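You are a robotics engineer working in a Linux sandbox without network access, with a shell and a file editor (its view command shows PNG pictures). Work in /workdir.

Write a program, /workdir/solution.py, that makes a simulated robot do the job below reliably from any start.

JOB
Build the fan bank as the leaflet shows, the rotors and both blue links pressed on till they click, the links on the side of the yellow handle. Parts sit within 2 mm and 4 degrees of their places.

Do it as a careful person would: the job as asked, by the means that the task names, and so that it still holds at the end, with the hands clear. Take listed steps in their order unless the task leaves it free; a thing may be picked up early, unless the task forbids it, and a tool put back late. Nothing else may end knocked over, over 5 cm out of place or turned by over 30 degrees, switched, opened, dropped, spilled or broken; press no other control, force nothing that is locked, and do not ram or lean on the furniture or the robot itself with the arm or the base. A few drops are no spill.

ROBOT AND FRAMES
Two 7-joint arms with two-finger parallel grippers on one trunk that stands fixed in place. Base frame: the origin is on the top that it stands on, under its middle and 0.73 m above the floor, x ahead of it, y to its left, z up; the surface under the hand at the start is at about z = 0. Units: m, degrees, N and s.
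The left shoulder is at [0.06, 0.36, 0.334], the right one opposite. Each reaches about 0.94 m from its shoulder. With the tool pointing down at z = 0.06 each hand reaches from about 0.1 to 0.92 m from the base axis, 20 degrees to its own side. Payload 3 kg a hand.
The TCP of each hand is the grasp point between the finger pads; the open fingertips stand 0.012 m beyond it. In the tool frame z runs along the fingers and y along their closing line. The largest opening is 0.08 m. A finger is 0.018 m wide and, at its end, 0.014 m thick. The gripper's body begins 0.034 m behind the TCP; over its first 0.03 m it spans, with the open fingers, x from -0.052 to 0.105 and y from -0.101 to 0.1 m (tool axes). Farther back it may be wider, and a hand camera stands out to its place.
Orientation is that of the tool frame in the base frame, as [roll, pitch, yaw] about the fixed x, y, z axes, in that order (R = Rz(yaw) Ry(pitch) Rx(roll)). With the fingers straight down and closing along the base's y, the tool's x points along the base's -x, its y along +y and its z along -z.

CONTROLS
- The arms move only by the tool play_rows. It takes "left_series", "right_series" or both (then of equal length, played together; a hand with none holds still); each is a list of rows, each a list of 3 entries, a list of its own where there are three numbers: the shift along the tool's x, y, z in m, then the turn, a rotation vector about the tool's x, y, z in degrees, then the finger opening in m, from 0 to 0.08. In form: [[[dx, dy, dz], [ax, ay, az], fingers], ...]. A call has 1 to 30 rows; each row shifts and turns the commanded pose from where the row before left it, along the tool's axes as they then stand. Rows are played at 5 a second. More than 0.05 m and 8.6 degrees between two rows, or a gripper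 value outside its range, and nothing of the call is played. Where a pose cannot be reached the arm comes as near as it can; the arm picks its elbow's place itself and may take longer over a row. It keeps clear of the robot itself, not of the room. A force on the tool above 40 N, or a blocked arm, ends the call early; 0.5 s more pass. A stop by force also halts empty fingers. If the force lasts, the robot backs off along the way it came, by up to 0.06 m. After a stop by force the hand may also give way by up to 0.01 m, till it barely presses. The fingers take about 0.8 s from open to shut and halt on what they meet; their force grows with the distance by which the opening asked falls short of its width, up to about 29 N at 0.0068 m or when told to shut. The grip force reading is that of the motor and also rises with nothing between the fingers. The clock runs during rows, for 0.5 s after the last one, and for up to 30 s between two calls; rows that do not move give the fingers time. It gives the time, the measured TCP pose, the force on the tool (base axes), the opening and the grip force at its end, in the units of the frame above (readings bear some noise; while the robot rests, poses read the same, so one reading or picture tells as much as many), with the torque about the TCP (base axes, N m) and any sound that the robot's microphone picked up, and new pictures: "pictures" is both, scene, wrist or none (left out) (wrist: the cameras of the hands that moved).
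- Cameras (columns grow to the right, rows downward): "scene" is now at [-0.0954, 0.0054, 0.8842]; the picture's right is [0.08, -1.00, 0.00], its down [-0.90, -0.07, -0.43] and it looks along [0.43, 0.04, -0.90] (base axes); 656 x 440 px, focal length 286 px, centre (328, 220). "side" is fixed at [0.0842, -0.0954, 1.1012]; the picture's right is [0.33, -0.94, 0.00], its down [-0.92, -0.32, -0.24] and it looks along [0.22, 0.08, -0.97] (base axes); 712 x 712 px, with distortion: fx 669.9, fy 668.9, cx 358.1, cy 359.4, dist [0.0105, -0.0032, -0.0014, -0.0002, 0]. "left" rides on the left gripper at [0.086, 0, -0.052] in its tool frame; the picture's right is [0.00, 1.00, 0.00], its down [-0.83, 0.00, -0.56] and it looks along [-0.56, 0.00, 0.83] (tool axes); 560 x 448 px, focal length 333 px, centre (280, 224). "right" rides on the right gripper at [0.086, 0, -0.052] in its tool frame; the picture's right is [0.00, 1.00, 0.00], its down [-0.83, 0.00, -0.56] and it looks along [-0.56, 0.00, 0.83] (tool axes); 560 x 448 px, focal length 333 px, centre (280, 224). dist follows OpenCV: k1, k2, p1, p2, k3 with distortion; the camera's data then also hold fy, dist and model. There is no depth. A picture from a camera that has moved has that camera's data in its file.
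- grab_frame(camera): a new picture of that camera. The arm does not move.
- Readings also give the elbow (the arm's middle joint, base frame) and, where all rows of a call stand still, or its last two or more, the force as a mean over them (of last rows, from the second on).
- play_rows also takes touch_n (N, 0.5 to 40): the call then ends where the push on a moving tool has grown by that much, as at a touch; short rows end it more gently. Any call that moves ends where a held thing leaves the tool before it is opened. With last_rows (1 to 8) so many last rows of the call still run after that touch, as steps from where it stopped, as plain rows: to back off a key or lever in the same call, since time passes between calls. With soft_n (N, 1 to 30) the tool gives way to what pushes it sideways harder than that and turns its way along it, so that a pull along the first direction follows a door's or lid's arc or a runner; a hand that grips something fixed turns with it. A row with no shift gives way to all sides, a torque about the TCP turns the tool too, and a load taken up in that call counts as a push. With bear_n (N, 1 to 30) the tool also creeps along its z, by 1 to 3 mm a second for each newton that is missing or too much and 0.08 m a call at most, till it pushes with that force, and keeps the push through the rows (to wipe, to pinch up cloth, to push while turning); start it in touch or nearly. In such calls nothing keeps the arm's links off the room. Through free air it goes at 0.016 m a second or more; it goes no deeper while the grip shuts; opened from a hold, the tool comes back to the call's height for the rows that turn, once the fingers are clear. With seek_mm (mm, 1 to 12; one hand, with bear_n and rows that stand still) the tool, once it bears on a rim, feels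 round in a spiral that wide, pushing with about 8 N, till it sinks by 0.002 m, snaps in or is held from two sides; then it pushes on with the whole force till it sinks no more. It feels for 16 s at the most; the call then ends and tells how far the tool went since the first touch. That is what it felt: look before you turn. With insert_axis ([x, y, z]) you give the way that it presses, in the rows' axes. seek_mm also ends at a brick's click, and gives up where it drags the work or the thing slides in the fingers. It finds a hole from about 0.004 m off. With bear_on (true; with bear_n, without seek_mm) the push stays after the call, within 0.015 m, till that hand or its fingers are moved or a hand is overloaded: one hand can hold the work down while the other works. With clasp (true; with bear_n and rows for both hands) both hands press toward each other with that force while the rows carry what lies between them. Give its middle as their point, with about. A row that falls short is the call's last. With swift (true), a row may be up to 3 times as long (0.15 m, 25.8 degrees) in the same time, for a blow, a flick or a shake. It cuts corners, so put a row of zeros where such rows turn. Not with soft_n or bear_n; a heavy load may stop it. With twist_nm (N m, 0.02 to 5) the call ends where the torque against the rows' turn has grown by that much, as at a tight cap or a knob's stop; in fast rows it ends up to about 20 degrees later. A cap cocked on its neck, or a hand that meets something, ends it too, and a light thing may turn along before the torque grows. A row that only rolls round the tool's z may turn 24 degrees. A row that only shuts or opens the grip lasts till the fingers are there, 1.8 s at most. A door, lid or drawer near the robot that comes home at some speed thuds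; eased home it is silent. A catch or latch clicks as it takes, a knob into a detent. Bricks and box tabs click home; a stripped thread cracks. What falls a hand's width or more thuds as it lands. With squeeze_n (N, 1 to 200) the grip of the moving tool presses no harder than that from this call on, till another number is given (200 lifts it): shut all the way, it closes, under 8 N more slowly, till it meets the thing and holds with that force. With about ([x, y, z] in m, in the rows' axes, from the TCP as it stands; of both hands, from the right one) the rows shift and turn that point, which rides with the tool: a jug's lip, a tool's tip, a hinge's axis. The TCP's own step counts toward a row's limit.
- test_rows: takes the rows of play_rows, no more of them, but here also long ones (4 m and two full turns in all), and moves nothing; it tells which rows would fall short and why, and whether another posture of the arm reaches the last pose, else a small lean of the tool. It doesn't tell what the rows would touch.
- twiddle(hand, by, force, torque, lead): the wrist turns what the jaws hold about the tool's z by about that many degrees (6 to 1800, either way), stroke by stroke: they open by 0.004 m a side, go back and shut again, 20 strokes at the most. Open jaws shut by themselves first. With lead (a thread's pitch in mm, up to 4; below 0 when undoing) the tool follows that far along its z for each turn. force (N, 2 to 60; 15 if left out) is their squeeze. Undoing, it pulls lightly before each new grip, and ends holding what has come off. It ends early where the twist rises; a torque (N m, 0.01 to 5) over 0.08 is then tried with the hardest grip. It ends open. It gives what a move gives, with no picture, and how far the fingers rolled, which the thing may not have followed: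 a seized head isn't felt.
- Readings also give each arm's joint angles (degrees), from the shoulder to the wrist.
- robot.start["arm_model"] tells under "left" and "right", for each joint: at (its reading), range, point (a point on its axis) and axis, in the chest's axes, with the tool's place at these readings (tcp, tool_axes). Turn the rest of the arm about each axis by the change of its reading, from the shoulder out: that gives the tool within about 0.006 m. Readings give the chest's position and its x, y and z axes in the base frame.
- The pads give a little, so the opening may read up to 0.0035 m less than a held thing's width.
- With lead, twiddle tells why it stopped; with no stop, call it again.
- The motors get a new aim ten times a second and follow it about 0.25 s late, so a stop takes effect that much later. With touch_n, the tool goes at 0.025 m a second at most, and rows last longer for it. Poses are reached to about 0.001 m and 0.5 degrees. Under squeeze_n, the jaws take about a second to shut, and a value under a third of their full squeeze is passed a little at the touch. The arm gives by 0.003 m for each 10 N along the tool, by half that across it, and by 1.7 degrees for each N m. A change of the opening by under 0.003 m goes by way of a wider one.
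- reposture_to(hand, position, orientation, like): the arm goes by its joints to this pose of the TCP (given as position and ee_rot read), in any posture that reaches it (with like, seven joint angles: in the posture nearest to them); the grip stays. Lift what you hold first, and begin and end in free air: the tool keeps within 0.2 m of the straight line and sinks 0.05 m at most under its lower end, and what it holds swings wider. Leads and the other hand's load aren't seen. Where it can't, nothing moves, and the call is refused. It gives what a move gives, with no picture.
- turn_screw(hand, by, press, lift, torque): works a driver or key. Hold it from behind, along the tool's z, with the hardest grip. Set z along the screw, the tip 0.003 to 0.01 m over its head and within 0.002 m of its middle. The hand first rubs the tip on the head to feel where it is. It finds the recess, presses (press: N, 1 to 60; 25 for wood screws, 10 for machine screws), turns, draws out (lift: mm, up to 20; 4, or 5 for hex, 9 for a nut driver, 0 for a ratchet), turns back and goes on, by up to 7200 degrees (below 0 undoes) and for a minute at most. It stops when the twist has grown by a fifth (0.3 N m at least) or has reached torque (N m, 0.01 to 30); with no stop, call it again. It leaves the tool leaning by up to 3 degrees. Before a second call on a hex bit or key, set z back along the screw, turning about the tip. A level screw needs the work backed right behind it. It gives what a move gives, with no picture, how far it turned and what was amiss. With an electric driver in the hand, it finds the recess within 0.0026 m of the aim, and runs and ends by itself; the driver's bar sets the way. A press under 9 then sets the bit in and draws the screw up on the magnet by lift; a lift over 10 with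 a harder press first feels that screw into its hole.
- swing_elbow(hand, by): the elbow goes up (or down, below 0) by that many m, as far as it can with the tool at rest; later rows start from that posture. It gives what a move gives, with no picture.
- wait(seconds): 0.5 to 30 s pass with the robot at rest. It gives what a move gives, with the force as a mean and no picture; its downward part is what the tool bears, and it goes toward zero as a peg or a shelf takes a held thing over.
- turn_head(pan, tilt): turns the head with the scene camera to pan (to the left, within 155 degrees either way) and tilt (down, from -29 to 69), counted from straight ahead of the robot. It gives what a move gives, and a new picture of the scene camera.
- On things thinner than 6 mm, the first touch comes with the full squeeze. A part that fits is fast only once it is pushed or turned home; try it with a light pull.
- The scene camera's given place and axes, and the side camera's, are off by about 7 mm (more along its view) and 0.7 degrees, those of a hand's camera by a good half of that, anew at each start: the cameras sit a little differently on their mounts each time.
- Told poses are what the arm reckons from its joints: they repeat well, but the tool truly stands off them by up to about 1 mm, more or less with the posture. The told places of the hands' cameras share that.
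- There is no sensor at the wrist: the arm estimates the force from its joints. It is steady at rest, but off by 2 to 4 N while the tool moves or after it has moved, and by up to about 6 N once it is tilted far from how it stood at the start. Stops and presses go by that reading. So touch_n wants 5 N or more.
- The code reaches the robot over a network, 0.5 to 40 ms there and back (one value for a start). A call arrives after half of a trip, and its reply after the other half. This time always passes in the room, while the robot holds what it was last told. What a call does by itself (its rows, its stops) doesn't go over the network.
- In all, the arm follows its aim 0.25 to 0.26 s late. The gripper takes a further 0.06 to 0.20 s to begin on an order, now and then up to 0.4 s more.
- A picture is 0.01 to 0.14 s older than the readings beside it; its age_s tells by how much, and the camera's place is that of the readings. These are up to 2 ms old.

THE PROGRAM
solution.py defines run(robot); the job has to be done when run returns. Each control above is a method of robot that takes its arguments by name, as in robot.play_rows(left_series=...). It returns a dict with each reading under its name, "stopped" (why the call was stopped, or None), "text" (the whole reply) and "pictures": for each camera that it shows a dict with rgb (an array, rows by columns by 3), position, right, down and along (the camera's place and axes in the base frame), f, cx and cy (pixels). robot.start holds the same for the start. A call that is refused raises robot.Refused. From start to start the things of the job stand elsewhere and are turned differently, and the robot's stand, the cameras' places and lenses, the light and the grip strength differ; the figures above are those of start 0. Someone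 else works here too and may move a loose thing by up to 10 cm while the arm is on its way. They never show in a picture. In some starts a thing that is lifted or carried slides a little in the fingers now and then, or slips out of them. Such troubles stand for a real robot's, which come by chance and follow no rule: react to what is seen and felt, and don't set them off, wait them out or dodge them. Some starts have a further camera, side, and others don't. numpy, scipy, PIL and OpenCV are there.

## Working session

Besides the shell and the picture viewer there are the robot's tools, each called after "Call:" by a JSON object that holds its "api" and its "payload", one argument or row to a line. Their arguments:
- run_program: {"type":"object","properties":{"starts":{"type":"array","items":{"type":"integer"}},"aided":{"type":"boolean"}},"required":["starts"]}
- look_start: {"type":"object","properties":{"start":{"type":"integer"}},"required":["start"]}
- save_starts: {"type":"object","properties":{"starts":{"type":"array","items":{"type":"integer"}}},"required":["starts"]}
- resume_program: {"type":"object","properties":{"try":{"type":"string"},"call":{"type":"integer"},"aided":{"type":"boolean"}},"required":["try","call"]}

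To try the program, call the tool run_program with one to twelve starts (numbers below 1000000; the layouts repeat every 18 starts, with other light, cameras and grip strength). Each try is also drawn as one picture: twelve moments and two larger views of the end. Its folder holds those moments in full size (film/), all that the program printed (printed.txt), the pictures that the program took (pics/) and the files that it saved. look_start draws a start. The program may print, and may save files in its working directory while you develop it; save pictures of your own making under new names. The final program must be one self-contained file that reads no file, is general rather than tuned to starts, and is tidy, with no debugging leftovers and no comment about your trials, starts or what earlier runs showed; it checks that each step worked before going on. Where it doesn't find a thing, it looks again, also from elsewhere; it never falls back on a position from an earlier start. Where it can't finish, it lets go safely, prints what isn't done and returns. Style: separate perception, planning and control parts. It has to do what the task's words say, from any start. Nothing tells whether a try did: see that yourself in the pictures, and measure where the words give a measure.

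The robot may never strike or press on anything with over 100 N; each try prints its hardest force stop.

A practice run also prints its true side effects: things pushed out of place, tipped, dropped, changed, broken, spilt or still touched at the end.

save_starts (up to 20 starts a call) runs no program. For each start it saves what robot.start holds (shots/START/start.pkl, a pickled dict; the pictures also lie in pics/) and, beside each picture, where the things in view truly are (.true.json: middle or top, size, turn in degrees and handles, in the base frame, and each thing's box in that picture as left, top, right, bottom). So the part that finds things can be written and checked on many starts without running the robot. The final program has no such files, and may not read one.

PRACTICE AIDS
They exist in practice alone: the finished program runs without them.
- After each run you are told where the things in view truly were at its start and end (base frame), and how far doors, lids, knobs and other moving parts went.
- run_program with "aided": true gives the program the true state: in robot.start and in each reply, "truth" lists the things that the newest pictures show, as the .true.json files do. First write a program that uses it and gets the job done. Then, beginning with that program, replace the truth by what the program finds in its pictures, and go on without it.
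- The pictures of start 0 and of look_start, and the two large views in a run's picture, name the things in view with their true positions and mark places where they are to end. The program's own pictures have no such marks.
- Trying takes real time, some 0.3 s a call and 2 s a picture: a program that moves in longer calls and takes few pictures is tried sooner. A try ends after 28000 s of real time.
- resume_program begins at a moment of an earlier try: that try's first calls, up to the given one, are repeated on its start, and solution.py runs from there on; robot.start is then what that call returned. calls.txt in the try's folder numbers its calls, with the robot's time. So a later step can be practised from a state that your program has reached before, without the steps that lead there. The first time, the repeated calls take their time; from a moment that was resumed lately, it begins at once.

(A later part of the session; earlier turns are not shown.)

```bash
cd /workdir; grep -n -E "DROP|TRUTH|LOCATE|ROUTE|DRAG|PLAN link|pressed link|SEATED link" runs/022_start601/log.txt | cut -c1-190; grep -n -B22 -A6 "pressed link" runs/022_start601/log.txt | cut -c1-170
```

```text
134:[340 398s] PLAN link [ 413.7 -156.6   18.5] [  90.    -0.  -117.2] left cost 3.2 lean 0 open 37 spot [ 53  33   3 111  -3  36  31]
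141:[361 433s] DROP spot carrier [ 101.5 -266.6   13.2] [  88.5   -1.1 -170.2]
144:[366 439s]    TRUTH [('link', [97, -265, 0], 90), ('link', [178, -313, 0], 90)]
146:[370 444s] PLAN link [ 396.2 -233.4   18.5] [  90.    -0.  -171.5] left cost 1.6 lean 45 open 37 stand [ 60  37   3 106 117  14  47]
160:[415 493s] PLAN link [ 464.7 -209.2   22. ] [ -0.    0.  -90.4] left cost 0.6 lean 0 open 37 seat [53 44  1 91 -1 45 55]
169:[441 520s] DROP seat hover carrier [-43.  -46.9  47.9] [  0.1   0.1 -90.8]
172:[446 526s]    TRUTH [('link', [-42, -47, 33], 0), ('link', [176, -313, 0], 90)]
174:[452 534s]   v78 LOCATE [258.9 -11.   49.8] [  2.9   3.9 -84.6] 0.89   TRUE [259. -12.  52.] y95.0 t0
175:[452 534s] PLAN link [258.9 -11.   49.8] [  2.9   3.9 -84.6] left cost 0.5 lean -2 open 37 seat [ 61  10   1 150 -11  23  77]
184:[474 558s] DROP seat hover carrier [-41.3 -47.   47.7] [  0.1  -1.2 -89.7]
187:[479 563s]    TRUTH [('link', [-41, -47, 33], 0), ('link', [177, -313, 0], 90)]
189:[485 571s]   v85 LOCATE [258.3 -11.8  47.7] [ 2.3  1.4 82.9] 0.91   TRUE [259. -12.  52.] y83.0 t0
190:[485 571s] PLAN link [258.6 -11.6  47. ] [-0.   0.  82.8] left cost 0.5 lean 9 open 37 seat [ 45  11  15 148  11  28  43]
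198:[503 594s]     pressed link left -1.4 d[ 0.1 -0.8 -1.4] [ 0.1  0.2 -6.1]
201:[506 596s]   SEATED link 0
203:[511 602s] PLAN link [ 475.7 -280.4   18.5] [ 90.    0.  150.3] left cost 2.4 lean 0 open 37 spot [ 54  56   5  68  -5  56 -61]
215:[550 646s] PLAN link [ 378.4 -305.4   18.5] [ 90.    0.  134.2] left cost 0.8 lean 45 open 37 stand [36 54 26 85 36 45 70]
222:[566 662s]    ROUTE instead of beeline 4
223:[570 667s] DROP stand carrier [ 115.1 -288.1   21.2] [27.7  6.2 95.6]
226:[575 672s]    TRUTH [('link', [-41, -47, 31], 0), ('link', [133, -287, 0], 90)]
228:[578 676s] PLAN link [ 430.2 -251.7   18.5] [90. -0. 86.] right cost 3.6 lean 45 open 37 stand [ 10  25   1 125  11  75   8]
235:[600 703s] DROP stand carrier [ 152.9 -224.3   22. ] [ 44.4 -23.5  80.4]
238:[606 710s]    TRUTH [('link', [-41, -47, 31], 0), ('link', [152, -222, 0], 90)]
240:[612 718s]   v106 LOCATE [ 449.8 -184.9   18.8] [ -92.5   -0.2 -139.2] 0.93   TRUE [ 452. -187.   19.] y41.0 t90
241:[612 718s] PLAN link [ 449.9 -184.9   18.5] [90.  -0.  40.7] right cost 3.8 lean 0 open 39 spot [ 22  11   0 150   0  19  83]
253:[648 767s] PLAN link [ 377.9 -255.1   18.5] [90.  -0.  89.1] left cost 1.2 lean 44 open 37 stand [45 68 14 50 21 92 48]
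267:[689 817s] PLAN link [ 464.3 -209.8   22. ] [ -0.   -0.  -89.3] left cost 0.7 lean 0 open 37 seat [55 44 -1 90  1 45 55]
274:[715 846s] DROP seat carrier [ 9.1 46.6 48.6] [  0.1   0.  -89.5]
277:[720 851s]    TRUTH [('link', [-41, -47, 31], 0), ('link', [10, 47, 31], 0)]
279:[726 860s]   v124 LOCATE [309.7  82.1  46.7] [ -2.   -0.6 -90.1] 0.91   TRUE [310.  82.  50.] y90.0 t0
280:[726 860s] PLAN link [310.   82.2  47. ] [  0.   -0.  -89.9] left cost 0.4 lean 0 open 37 seat [ 42   4   6 161  -2  15  49]
289:[745 881s] DROP seat hover carrier [-40.7  47.3  47.9] [ -0.2   0.4 -89.9]
292:[750 886s]    TRUTH [('link', [-41, -47, 31], 0), ('link', [-42, 47, 33], 0)]
294:[756 896s]   v131 LOCATE [258.8  83.1  49.1] [  2.6   4.3 -90.1] 0.94   TRUE [258.  82.  52.] y90.0 t0
295:[756 896s] PLAN link [258.8  83.1  49.1] [  2.6   4.3 -90.1] left cost 0.5 lean 7 open 37 seat [ 47   1   7 161   8  26  47]
303:[774 919s]     pressed link left 0.2 d[-1.3 -0.9  0.2] [ 2.7 -2.5  2.1]
306:[777 921s]   SEATED link 1
328:[780 925s]   NOT SEATED link 0
331:[780 925s]   SEATED link 1
335:[783 930s]   SEATED link 0
176-[457 544s]   v79 confirm link [257.8 -12.1  49.6] [  3.3   4.2 -84.3] d[-1.1 -1.1 -0.2] [ 0.3 -0.4  0.3] 0.43   TRUE [259. -12.  52.] y95.0 t0
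177-[461 547s]     sink to 82.1 F7 left -0.7 F [1.2 2.2 0.8]
178-[462 547s]   v80 confirm link [257.2 -12.5  49.5] [  3.6   2.9 -83.3] d[-0.6 -0.4 -0.1] [-1.2 -0.4  1. ] 0.61   TRUE [259. -12.  52.] y95.0 t0
179-[466 552s]     sink to 64.0 F7 left 0.1 F [1.8 1.3 0.9]
180-[467 554s]     grasp True 25.9 7.3
181-[469 555s]   v81 hold d[ 0.2 -0.4  0.4] [ 0.5 -0.8  0.6] 0.85
182-[474 558s]   v82 hold d[ 0.  -0.1  0.2] [ 1.  -0.1 -0.3] 0.90
183-[474 558s]   v82 carrier d[-0.2  0.4 -0.3] [ 0.  -0.1  0. ] 0.79
184-[474 558s] DROP seat hover carrier [-41.3 -47.   47.7] [  0.1  -1.2 -89.7]
185-dropped on purpose
186-[479 563s] v83 stock L(475,-280,18/t90) L(259,-12,46/t0)
187-[479 563s]    TRUTH [('link', [-41, -47, 33], 0), ('link', [177, -313, 0], 90)]
188-[482 567s] v84 stock L(475,-280,18/t90) L(258,-11,47/t0)
189-[485 571s]   v85 LOCATE [258.3 -11.8  47.7] [ 2.3  1.4 82.9] 0.91   TRUE [259. -12.  52.] y83.0 t0
190-[485 571s] PLAN link [258.6 -11.6  47. ] [-0.   0.  82.8] left cost 0.5 lean 9 open 37 seat [ 45  11  15 148  11  28  43]
191-[490 581s]   v86 measure link [259.5 -11.8  47.2] [ 0.   0.  83.3] d[ 0.9 -0.2  0.1] [-0.   0.   0.5] 0.79   TRUE [259. -12.  52.] y83.0 t0
192-[494 584s]     sink to 77.1 F7 left 0.0 F [-0.1  0.9  0.7]
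193-[495 584s]   v87 follow link [259.4 -11.8  47.3] [ 0.1  0.  83.5] d[-0.1  0.   0.2] [-0.   0.   0.2] 0.81   TRUE [259. -12.  52.] y83.0 t0
194-[499 588s]     sink to 63.2 F7 left -0.4 F [0.3 0.6 1.2]
195-[500 590s]     grasp True 25.7 7.5
196-[502 592s]    ! play_rows heard: snap
197-[503 594s]     sink to 57.8 F7 left 3.7 F [-0.1  0.5  1.5]
198:[503 594s]     pressed link left -1.4 d[ 0.1 -0.8 -1.4] [ 0.1  0.2 -6.1]
199-[506 596s]   v88 carrier d[-0.4 -0.3 -0.1] [ 0.1 -0.  -0. ] 0.85
200-[506 596s]   v88 measure link [258.4 -11.9  47. ] [ 0.   0.  83.6] d[-0.1 -0.2  0.2] [-0.1  0.  -6.2] 0.90   TRUE [259. -12.  50.] y84.0 t0
201-[506 596s]   SEATED link 0
202-[511 602s] v89 stock L(475,-280,18/t89)
203-[511 602s] PLAN link [ 475.7 -280.4   18.5] [ 90.    0.  150.3] left cost 2.4 lean 0 open 37 spot [ 54  56   5  68  -5  56 -61]
204-[516 613s]   v90 measure link [ 475.7 -280.5   18.5] [ 90.    0.  150.1] d[-0.1 -0.1 -0.1] [-0.   0.  -0.2] 0.93   TRUE [ 477. -278.   19.] y150.0 t90
--
281-[730 869s]   v125 measure link [309.7  82.3  46.9] [ -0.   -0.  -90.1] d[-0.3  0.1 -0.1] [ 0.   0.  -0.2] 0.92   TRUE [310.  82.  50.] y90.0 t0
282-[734 872s]     sink to 75.4 F7 left -0.5 F [0.8 0.9 1.5]
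283-[735 872s]   v126 follow link [310.   82.2  46.6] [  0.    0.  -89.9] d[ 0.3 -0.  -0.3] [ 0.  -0.   0.2] 0.87   TRUE [310.  82.  50.] y90.0 t0
284-[739 876s]     sink to 61.1 F7 left 0.6 F [-0.2  0.6  1.1]
285-[740 878s]     grasp True 25.7 7.3
286-[742 880s]   v127 hold d[0.1 0.  0.2] [-0.2  0.4  0. ] 0.98
287-[745 881s]   v128 hold d[-0.1  0.   0.1] [-0.2  0.2 -0.1] 0.99
288-[745 881s]   v128 carrier d[-0.7 -0.3 -0.3] [ 0.1 -0.1 -0.2] 0.73
289-[745 881s] DROP seat hover carrier [-40.7  47.3  47.9] [ -0.2   0.4 -89.9]
290-dropped on purpose
291-[750 886s] v129 stock L(258,81,46/t0)
292-[750 886s]    TRUTH [('link', [-41, -47, 31], 0), ('link', [-42, 47, 33], 0)]
293-[753 891s] v130 stock L(258,82,47/t0)
294-[756 896s]   v131 LOCATE [258.8  83.1  49.1] [  2.6   4.3 -90.1] 0.94   TRUE [258.  82.  52.] y90.0 t0
295-[756 896s] PLAN link [258.8  83.1  49.1] [  2.6   4.3 -90.1] left cost 0.5 lean 7 open 37 seat [ 47   1   7 161   8  26  47]
296-[761 906s]   v132 confirm link [257.5  82.7  49. ] [  2.8   3.7 -89.2] d[-1.2 -0.4 -0.1] [-0.6 -0.2  0.9] 0.67   TRUE [258.  82.  52.] y90.0 t0
297-[765 909s]     sink to 81.6 F7 left 0.4 F [-1.1  0.5  1.4]
298-[766 909s]   v133 confirm link [257.9  82.5  49. ] [  2.5   3.1 -88.5] d[ 0.4 -0.2  0. ] [-0.5  0.3  0.7] 0.59   TRUE [258.  82.  52.] y90.0 t0
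299-[770 914s]     sink to 64.9 F7 left -0.7 F [-0.8  0.4  1.5]
300-[771 916s]     grasp True 25.7 7.0
301-[773 918s]    ! play_rows heard: snap
302-[774 919s]     sink to 57.8 F7 left 5.3 F [-0.8  0.8  1.9]
303:[774 919s]     pressed link left 0.2 d[-1.3 -0.9  0.2] [ 2.7 -2.5  2.1]
304-[777 921s]   v134 carrier d[-0.2  0.2  0.1] [-0.1 -0.2 -0. ] 0.75
305-[777 921s]   v134 measure link [258.5  82.2  47. ] [ 0.  -0.  92.7] d[ 0.1 -0.4  0. ] [0.1 0.2 3.1] 0.78   TRUE [258.  82.  50.] y92.0 t0
306-[777 921s]   SEATED link 1
307-[780 925s]   v135 FIND carrier d[ 0.1  0.1 -0.1] [-0.2 -0.1  0.1] 0.86
308-[780 925s]   v135 carrier d[0. 0. 0.] [-0. -0.  0.] 0.86
309-[780 925s]   v135 measure housing [299.3 -58.7  47.2] [ 0.  -0.  -0.1] d[ 0.  -0.1  0. ] [0.2 0.1 0.1] 0.85   TRUE [300. -58.  35.] y-180.0 t0
```

```bash
cd /workdir; for r in runs/01[4-9]_* runs/02[12]_*; do [ -f $r/log.txt ] && echo -n "${r:5}: " && grep "measure link" $r/log.txt | grep -E " 50\.\] y" | tail -2 | sed -E 's/.*\] (y[-0-9.]+) t([0-9]+)/\1/' | tr '\n' ' ' && echo; done | awk '{printf "%s | ", $0} NR%4==0 {print ""}'
```

```text
014_start108: y90.0 y90.0  | 014_start109: y90.0 y90.0  | 014_start110: y90.0 y90.0  | 014_start111: y90.0 y90.0  | 
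014_start112: y90.0 y91.0  | 014_start113: y90.0 y90.0  | 014_start114: y90.0 y90.0  | 014_start115: y91.0 y91.0  | 
014_start116: y-89.0 y90.0  | 014_start117: y90.0 y90.0  | 014_start118: y90.0 y-89.0  | 014_start119: y-90.0  | 
016_start1: y90.0 y91.0  | 016_start109: y89.0 y91.0  | 016_start113: y90.0 y90.0  | 016_start119: y-91.0 y90.0  | 
016_start2: y90.0 y91.0  | 016_start6: y90.0 y90.0  | 017_start200: y90.0 y-89.0  | 017_start201: y89.0 y89.0  | 
017_start202: y90.0 y90.0  | 017_start203: y90.0 y90.0  | 017_start204: y90.0 y91.0  | 017_start205: y90.0 y91.0  | 
017_start206: y-90.0 y90.0  | 017_start207: y90.0 y90.0  | 017_start208: y91.0 y-90.0  | 017_start209: y-90.0 y90.0  | 
017_start210: y90.0 y89.0  | 017_start211: y-89.0 y-90.0  | 019_start300: y90.0 y89.0  | 019_start301: y-90.0 y-90.0  | 
019_start302: y90.0 y91.0  | 019_start303: y90.0 y90.0  | 019_start304: y90.0 y90.0  | 019_start305: y90.0 y91.0  | 
019_start306: y91.0 y90.0  | 019_start307: y90.0 y91.0  | 019_start308: y90.0 y90.0  | 019_start309: y90.0 y90.0  | 
019_start310: y90.0 y91.0  | 019_start311: y91.0 y91.0  | 021_start500: y-90.0  | 021_start501: y90.0  | 
021_start502:  | 021_start503: y-90.0  | 021_start504: y90.0  | 021_start505:  | 
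021_start506: y-90.0  | 021_start507: y90.0  | 021_start508: y90.0  | 021_start509: y90.0  | 
021_start510: y90.0  | 021_start511: y-90.0  | 022_start600: y92.0 y90.0  | 022_start601: y92.0 y84.0  | 
```

```bash
cd /workdir && ls dev && wc -l dev/p*.py && cat build.sh
```

```text
base.py
cals.pkl
d_link.py
d_rest.py
dbg.py
e1.py
e2.py
e3.py
e4.py
e5.py
e6.py
e7.py
e8.py
e9.py
env.py
geo.py
kin.py
mont.py
mount0.pkl
p1_base.py
p2_parts.py
p3_edges.py
p4_find.py
p5_arm.py
p6_plan.py
p7_control.py
p8_job.py
stress.py
stress2.py
sub.py
t_acc.py
t_balls.py
t_cal.py
t_car.py
t_col.py
t_dim.py
t_dim2.py
t_dim3.py
t_f1.py
t_f2.py
t_far.py
t_gap.py
t_hold.py
t_kin.py
t_lay.py
t_leaf.py
t_link.py
t_m.py
t_mast.py
t_plan.py
t_reg.py
t_route.py
t_slip.py
t_stand.py
t_two.py
t_wedge.py
t_x.py
t_x2.py
tools.py
   219 dev/p1_base.py
   178 dev/p2_parts.py
   265 dev/p3_edges.py
   394 dev/p4_find.py
   117 dev/p5_arm.py
   501 dev/p6_plan.py
   184 dev/p7_control.py
   422 dev/p8_job.py
  2280 total
#!/bin/sh
# build.sh extra-files... : the modules, then the given dev files, into solution.py
cd /workdir/dev
{ for f in p1_base p2_parts p3_edges p4_find p5_arm p6_plan p7_control "$@"; do cat $f.py; printf '\n\n'; done; } | sed -e :a -e '/^\n*$/{$d;N;ba' -e '}' > ../solution.py
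python -m py_compile ../solution.py
```

```bash
cd /workdir && cat dev/p8_job.py
```

```text
# ======================================================================================
# Control: looking over the bench
# ======================================================================================

START_HEIGHT = 0.42
UNSEEN = Box((200, 1500), (-1500, 1500), (-500, 320))      # where things may stand before they have been seen
HEAD_TURNS = ((0, 62), (-20, 62), (20, 62), (0, 50))

# The tool's yaws and leans to choose from and the distance, for each look at the pins.
PIN_LOOKS = (((0,), (25,), 0.23), ((-60, -75, -90, -105), (0, 12), 0.2), ((150, 165, 180, 195, 210), (0, 12), 0.2),
             ((60, 75, 90, 105), (0, 12), 0.2), ((0,), (0,), 0.19),
             ((-30, -45), (12, 25), 0.21), ((30, 45), (12, 25), 0.21))

# Points in the board's frame over which the table is searched, in mm.
SEARCH_POINTS = ((80, -300), (-120, -300), (-30, 0), (-120, 300), (80, 300), (0, 480), (-270, 150), (-270, -150),
                 (0, -480), (100, 0), (260, 350), (260, -350), (-280, 450), (-280, -450))


class Unfinished(Exception):
    """The job cannot go on."""


class Station:
    """Both arms at the bench: one works while the other is parked."""

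    def __init__(self, robot):
        self.rig = Rig(robot)
        self.arms = left, right = Arm(self.rig, "left"), Arm(self.rig, "right")
        left.planner, right.planner = Planner(left.chain, right.chain), Planner(right.chain, left.chain)
        self.arm, self.bench = right, None

    def biases(self, change=0.3):
        return {arm: change * (arm is not self.arm) for arm in self.arms}

    def use(self, arm):
        if arm is not self.arm:
            self.arm.travel(PARKED)
            self.arm = arm
        return arm

    def prepare(self):
        """Find the bench, calibrate both hand cameras on the carrier's pins and find the parts."""
        for arm in self.arms:
            arm.glide(arm.pose.raised(START_HEIGHT - arm.height), stride=0.03)
        for arm, other in (self.arms, self.arms[::-1]):
            arm.planner.set_room([UNSEEN], other.joints)
            arm.travel(PARKED)
        self.find_bench()
        for arm, y in zip(self.arms[::-1], (-0.3, 0.3)):
            self.calibrate(self.use(arm))
            self.look_over(self.bench.board((-0.02, y, 0)), 0.42)
        self.look_over(self.bench.board((0.02, 0, 0)), 0.38)

    def find_bench(self):
        for pan, tilt in HEAD_TURNS:
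            self.bench = find_bench(View(self.rig.picture("scene")))
            if self.bench:
                return self.note_room()
            self.rig.call("turn_head", pan=pan, tilt=tilt)
        raise Unfinished("the work board and the leaflet are not to be seen")

    def note_room(self):
        for arm in self.arms:
            arm.planner.set_room(self.bench.large_things())

    def calibrate(self, arm):
        bench, sightings = self.bench, []
        for yaws, leans, distance in PIN_LOOKS:
            options = [(*arm.planner.outlook(bench.carrier((0, y, 0)), distance, arm.hand, arm.joints, yaws, leans), y)
                       for y in (0, -0.05, 0.05)]
            cost, q, _ = min(options, key=lambda option: option[0] + 3 * abs(option[2]))
            if cost < 1.3 and len(sightings) < 5:
                try:
                    arm.travel(q)
                except Trouble as trouble:
                    print(trouble)
                view = arm.look()
                pose = find_pins(view, bench.carrier)
                sightings += [(view, pose)] if pose else []
        if len(sightings) < 2:
            raise Unfinished("the carrier's pins are not to be seen")
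        correction, carrier = calibrate(sightings, bench.carrier)
        arm.mount = arm.mount @ correction
        bench.note_carrier(carrier)
        bench.board = bench.carrier @ CARRIER_ON_BOARD.inv()
        self.note_room()

    def view_of(self, point, distance, leans=(17, 34), yaws=ALL_ROUND):
        """A picture of the point from about that distance, by the arm that gets there best."""
        yaws = np.array(yaws) + self.arm.planner.random.uniform(-15, 15)
        options = [(*arm.planner.outlook(point, distance, arm.hand, arm.joints, yaws, leans), arm, bias)
                   for arm, bias in self.biases(0.6).items()]
        _, q, arm, _ = min(options, key=lambda option: option[0] + option[3])
        if q is not None:
            try:
                self.use(arm).travel(q)
            except Trouble as trouble:
                print(trouble)
        return self.arm.look()

    def look_over(self, point, distance, kinds=KINDS):
        take_stock(self.view_of(point, distance), self.bench, kinds)

    def search(self, kind):
        """Look over the table, stretch by stretch, till a loose part of that kind turns up."""
        for distance, point in itertools.product((0.33, 0.24), SEARCH_POINTS):
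            self.look_over(self.bench.board(np.array([*point, 0]) * MM), distance, [kind])
            if self.bench.loose_of(kind):
                return
        raise Unfinished(f"no loose {kind.name} is to be found")


# ======================================================================================
# Control: the job
# ======================================================================================

MOST_MOVES, MOST_TROUBLES = 50, 20
NEAR = 3.5 * MM                  # how far over first contact the last look is taken
WEAK_HOLD = 3.5 * MM             # a part that has slid so far in the fingers may tip at a touch
WIDE_DOUBT, NARROW_DOUBT = spread(3, 1, 0.3, 0.7), spread(0.6, 0.4, 0.1, 0.2)

# For each look for the carrier: how far a loaded hand draws back toward its camera's side and rises, in m, and by
# how many degrees it leans to lift the camera.
STEPS_BACK = ((0.07, 0.02, 30), (0.1, 0.02, 0), (0.0, 0.12, 0), (0.1, 0.1, 20), (-0.08, 0.1, 0))

# The place along the carrier and the distance, in m, for each look at the fitted parts.
CHECK_LOOKS = ((0, 0.22), (-0.06, 0.17), (0.06, 0.17))


class Job(Station):
    """Fits the parts in the leaflet's order, one move at a time."""

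    def __init__(self, robot):
        super().__init__(robot)
        self.failed = []             # tool poses at which a grip did not work

    def work(self):
        self.prepare()
        troubles = 0
        for _ in range(MOST_MOVES):
            kind = next((kind for kind in KINDS if self.bench.open_seats(kind)), None)
            if kind is None and self.inspect():
                return
            try:
                if kind:
                    self.move(self.next_part(kind))
            except Trouble as trouble:
                print(trouble)
                troubles += 1
                if troubles == MOST_TROUBLES:
                    break
                self.recover(trouble.place)
        raise Unfinished("too many moves went wrong")

    def next_part(self, kind):
        """The loose part of that kind to go on with."""
        bench = self.bench
        if not bench.loose_of(kind):
            self.search(kind)
        part = min(bench.loose_of(kind), key=lambda part: urgency(bench, part, self.arm.pose, self.failed))
        return self.examine(part.pose.p) if kind is LINK else part

    def examine(self, point):
        """The link at about that point as seen from near and, unless it lies plainly, from a second side."""
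        bench, view = self.bench, self.view_of(point, 0.15, leans=(34, 25, 17))
        take_stock(view, bench, [LINK])
        near = [link for link in bench.loose_of(LINK) if np.linalg.norm(link.pose.p - point) < 0.04]
        link = min(near, key=lambda link: np.linalg.norm(link.pose.p - point), default=None)
        if link is None or troubles_with(link, self.failed) or not lies_plainly(view, link, bench):
            point = link.pose.p if link else point
            aside = self.view_of(point, 0.15, leans=(8, 0), yaws=self.arm.pose.yaw + np.arange(-120, 121, 30))
            pose = locate_link([view, aside], bench, point)
            if pose and (link is None or link.shift_to(pose) > 2.5 * MM):
                bench.loose = [other for other in bench.loose if other is not link] + [Part(LINK, pose, wedged=True)]
                link = bench.loose[-1]
        if link is None:
            raise Trouble("the link is not where it was seen", point)
        return link

    def move(self, part):
        """Take a part and bring it to its goal or, failing that, back to where it lay for a new grip."""
        plan = self.approach(part)
        if plan.goals[0].place == "aside":
            return self.drag(part, plan.grip, plan.goals[0])
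        self.take(part, plan.grip)
        if part.kind.clicks and is_started(self.bench, part):
            goal = min(plan.goals, key=lambda goal: goal.pose.gap_to(part.pose)[1])
            self.arm.tighten()
            self.press(goal.pose @ plan.grip.tool, part.kind)
            return self.release(goal, plan.grip)
        goals, hold = plan.goals, self.arm.load.pose
        for attempt in range(5):
            if attempt == 3:
                self.failed.append(part.pose @ plan.grip.tool)
            if attempt == 3 or (attempt and hold.gap_to(self.arm.load.pose)[0] > WEAK_HOLD):
                goals = [Goal("spot", part.pose, Pose(), 0.0)]
            try:
                goal = self.put(goals, plan.grip)
            except Trouble as trouble:
                if self.arm.load is None:
                    raise
                print(trouble)
            else:
                return self.release(goal, plan.grip)
        raise Trouble(f"the {part.kind.name} has nowhere to go")

    def approach(self, part):
        """Hover over a part, planning anew while it is found to lie otherwise than thought."""
        for _ in range(4):
            plan = plan_move(self.biases(), self.bench, part, self.failed)
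            if not plan:
                self.failed.append(part.pose)
                raise Trouble(f"there is no way to take the {part.kind.name}", part.pose.p)
            arm = self.use(plan.arm)
            arm.set_fingers(plan.grip.opening)
            arm.travel(plan.posture)
            if self.remeasure(part, plan.grip, measure) < 5 * MM:
                return plan
        raise Trouble(f"the {part.kind.name} does not keep its place")

    def remeasure(self, part, grip, gauge):
        """Bring a part's pose up to date with a new picture; tells by how much it has changed."""
        view, gauge = self.arm.look(), confirm if part.wedged else gauge
        pose = part.pose if is_hidden(view, part, self.bench) else gauge(view, part, self.bench)
        if pose is None:
            self.bench.loose.remove(part)
            self.failed.append(part.pose @ grip.tool)
            raise Trouble(f"the {part.kind.name} is not where it was seen", part.pose.p)
        change, part.pose = part.shift_to(pose), pose
        return change

    def drag(self, part, grip, goal):
        """Set the shut fingers on a part and draw it along to the goal."""
        arm, low = self.arm, part.pose @ grip.tool
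        self.failed.append(low)
        arm.settle(arm.hand.hover(low))
        arm.sink(low.p[2] + 2 * NEAR, stride=5 * MM)
        arm.sink(low.p[2] - 2 * NEAR, stride=1.5 * MM)
        arm.glide(arm.pose.shifted(goal.pose.p - part.pose.p - MM * Z), stride=3 * MM, touch_n=2 * TOUCH)
        arm.rise()
        arm.set_fingers(part.kind.opening)
        part.pose = part.pose.shifted((arm.pose.p - low.p) * [1, 1, 0])

    def take(self, part, grip):
        arm = self.arm
        low = part.pose @ grip.tool
        over = part.pose(part.kind.points())[:, 2].max() - low(finger_points(grip.opening))[:, 2].min() + NEAR
        arm.settle(arm.hand.hover(low))
        blocked = arm.sink(low.p[2] + over, stride=5 * MM) > 2 * MM
        if not blocked:
            if self.remeasure(part, grip, follow) > 5 * MM:
                self.failed.append(low)
                raise Trouble(f"the {part.kind.name} has moved")
            low = part.pose @ grip.tool
            arm.settle(low.raised(over))
            blocked = arm.sink(low.p[2]) > 2 * MM
        if blocked or not arm.grasp(part, grip):
            self.failed.append(low)
            arm.set_fingers(grip.opening)
            raise Trouble(f"the fingers did not get hold of the {part.kind.name}")
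        self.bench.loose.remove(part)
        arm.relief = Relief(self.bench) if part.kind is LINK else None

    def put(self, goals, grip):
        """Bring the load to the best of the goals and set it down there; gives that goal."""
        arm, load = self.arm, self.arm.load
        goal = self.carry(goals, grip)
        low, over = goal.pose @ load.pose.inv(), goal.entry + NEAR
        arm.settle(arm.hand.hover(low))
        early = arm.sink(low.p[2] + over, stride=5 * MM)
        if early > 2 * MM:
            if goal.place == "spot" and early < 10 * MM:
                return goal
            raise Trouble(f"something is in the way of the {load.kind.name}")
        if goal.place == "seat":
            arm.tighten()
        self.sight(goal, NARROW_DOUBT)
        low = goal.pose @ load.pose.inv()
        arm.settle(low.raised(over))
        if goal.place == "seat":
            self.press(low, load.kind)
        elif arm.sink(low.p[2] - 2 * MM, stride=1.5 * MM) > 5 * MM and goal.place == "stand":
            raise Trouble("the link did not go into the stand")
        return goal

    def carry(self, goals, grip):
        """Lift the load, choose a goal for it as it is held, hover over that goal and measure it."""
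        arm, bench = self.arm, self.bench
        arm.rise()
        self.look_past_load()
        for goal in goals:
            if goal.place == "seat":
                goal.frame = bench.carrier
        held = Grip(arm.load.pose.inv(), grip.width, grip.opening, 0.0)
        _, goal, q = choose_goal(arm.planner, bench, arm.load, held, goals, arm.joints)
        if goal is None:
            raise Trouble(f"there is no way to set the {arm.load.kind.name} down")
        for q in way_in(arm.planner, goal, q, arm.hand, arm.pose.p):
            arm.travel(q)
        if not self.sight(goal, WIDE_DOUBT) and goal.place == "seat":
            planned, goal.frame = goal.frame, self.seek_carrier()
            if planned.gap_to(goal.frame)[0] > 8 * MM:
                raise Trouble("the carrier has moved")
            arm.travel(q)
        return goal

    def look_past_load(self):
        """Measure how the load is held; gives the same picture, with the load as a thing in the way."""
        arm, load = self.arm, self.arm.load
        view = arm.look()
        hold = measure_hold(view.blocked_by(blockers_of(*self.bench.fitted_parts())), arm.pose, load)
        load.pose = hold or load.pose
        return view.blocked_by(blockers_of(Part(load.kind, arm.pose @ load.pose)))

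    def sight(self, goal, doubt):
        """Measure the load and its goal in one picture; tells whether the goal was seen."""
        view, frame = self.look_past_load(), None
        if goal.place == "seat":
            frame = measure_carrier(view, self.bench.fitted, goal.frame, doubt)
            self.bench.note_carrier(frame or goal.frame)
        elif goal.place == "stand":
            frame = measure_stand(view, goal.frame, doubt)
        goal.frame = frame or goal.frame
        return frame is not None

    def seek_carrier(self):
        """Draw the hand back till the carrier shows beside its load; gives the carrier's pose."""
        arm, bench, hover = self.arm, self.bench, self.arm.pose
        for back, up, lean in STEPS_BACK:
            tool = (hover @ Pose(R=turn(Y, lean))).shifted(back * unit(hover.R[:, 0] * [1, 1, 0]) + up * Z)
            _, q = arm.planner.perch(arm.hand.hover(tool), arm.hand, arm.joints)
            if q is not None:
                arm.travel(q)
                carrier = find_carrier(self.look_past_load(), bench.fitted, bench.carrier)
                if carrier:
                    bench.note_carrier(carrier)
                    return carrier
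        raise Trouble("the carrier is not to be seen")

    def press(self, low, kind):
        """Push the load down to the tool pose low, harder each time, till it is home."""
        arm, clicks = self.arm, self.rig.clicks
        for force in (TOUCH, 14.0, 22.0):
            arm.sink(low.p[2] - 3 * MM - GIVE * force, force, stride=1.5 * MM)
            left = arm.height - low.p[2]
            if self.rig.clicks > clicks if kind.clicks else left < 1.5 * MM:
                return
            if left > 0.6 * kind.entry:
                break
        if left > 1.0 * MM:
            raise Trouble(f"the {kind.name} stopped {left / MM:.0f} mm over its seat")

    def release(self, goal, grip):
        """Let the load go, rise and see whether it stays at its goal."""
        arm, bench = self.arm, self.bench
        part = Part(arm.load.kind, arm.pose @ arm.load.pose)
        key = part.kind, goal.index
        arm.let_go(grip.opening)
        arm.rise()
        if goal.place != "seat":
            bench.loose.append(part)
        elif is_seated(arm.look(), bench, *key, goal.frame) or not self.unconfirmed([key]):
            bench.fitted.append(key)
            bench.loose = [other for other in bench.loose if bench.open_seats(other.kind)]
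        else:
            bench.loose.append(part)
            raise Trouble(f"the {part.kind.name} does not sit right", part.pose.p)

    def unconfirmed(self, keys):
        """Those of the seats in which no part is seen to sit, after looks from up to three places."""
        bench = self.bench
        for y, distance in CHECK_LOOKS:
            if keys:
                view = self.view_of(bench.carrier((0, y, 0.028)), distance, leans=(34, 17))
                carrier = find_carrier(view, bench.fitted, bench.carrier) or bench.carrier
                bench.note_carrier(carrier)
                keys = [key for key in keys if not is_seated(view, bench, *key, carrier)]
        return keys

    def inspect(self):
        """See from above whether all is still in its seat; what is not counts as loose again."""
        bench = self.bench
        doubtful = self.unconfirmed([key for key in bench.fitted if key[0] is not FILTER])
        if doubtful:
            bench.fitted = [key for key in bench.fitted if key not in doubtful]
            self.look_over(bench.carrier.p, 0.3)
        return not doubtful

    def recover(self, place):
        """Empty the hand gently, lift it and look at the stretch of table where the trouble was."""
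        place = self.arm.pose.p if place is None else place
        self.empty_hand()
        self.look_over(place * [1, 1, 0], 0.3)

    def empty_hand(self):
        arm = self.arm
        with contextlib.suppress(Trouble):
            if arm.load:
                arm.sink(0.0, stride=5 * MM)
        arm.let_go(min(arm.opening or arm.width + 0.01, 0.08))
        arm.rise()

    def finish(self):
        """Leave both hands empty and parked, and tell what is not done."""
        if self.bench:
            self.empty_hand()
            with contextlib.suppress(Trouble):
                self.arm.travel(PARKED)
        for kind in KINDS:
            missing = len(self.bench.open_seats(kind) if self.bench else kind.seats)
            if missing:
                print(f"Not done: {missing} of {len(kind.seats)} {kind.name} not fitted.")


def run(robot):
    job = Job(robot)
    try:
        job.work()
        print("The fan bank is built.")
    except Exception as reason:
        print(f"Stopping: {reason}.")
    job.finish()
```

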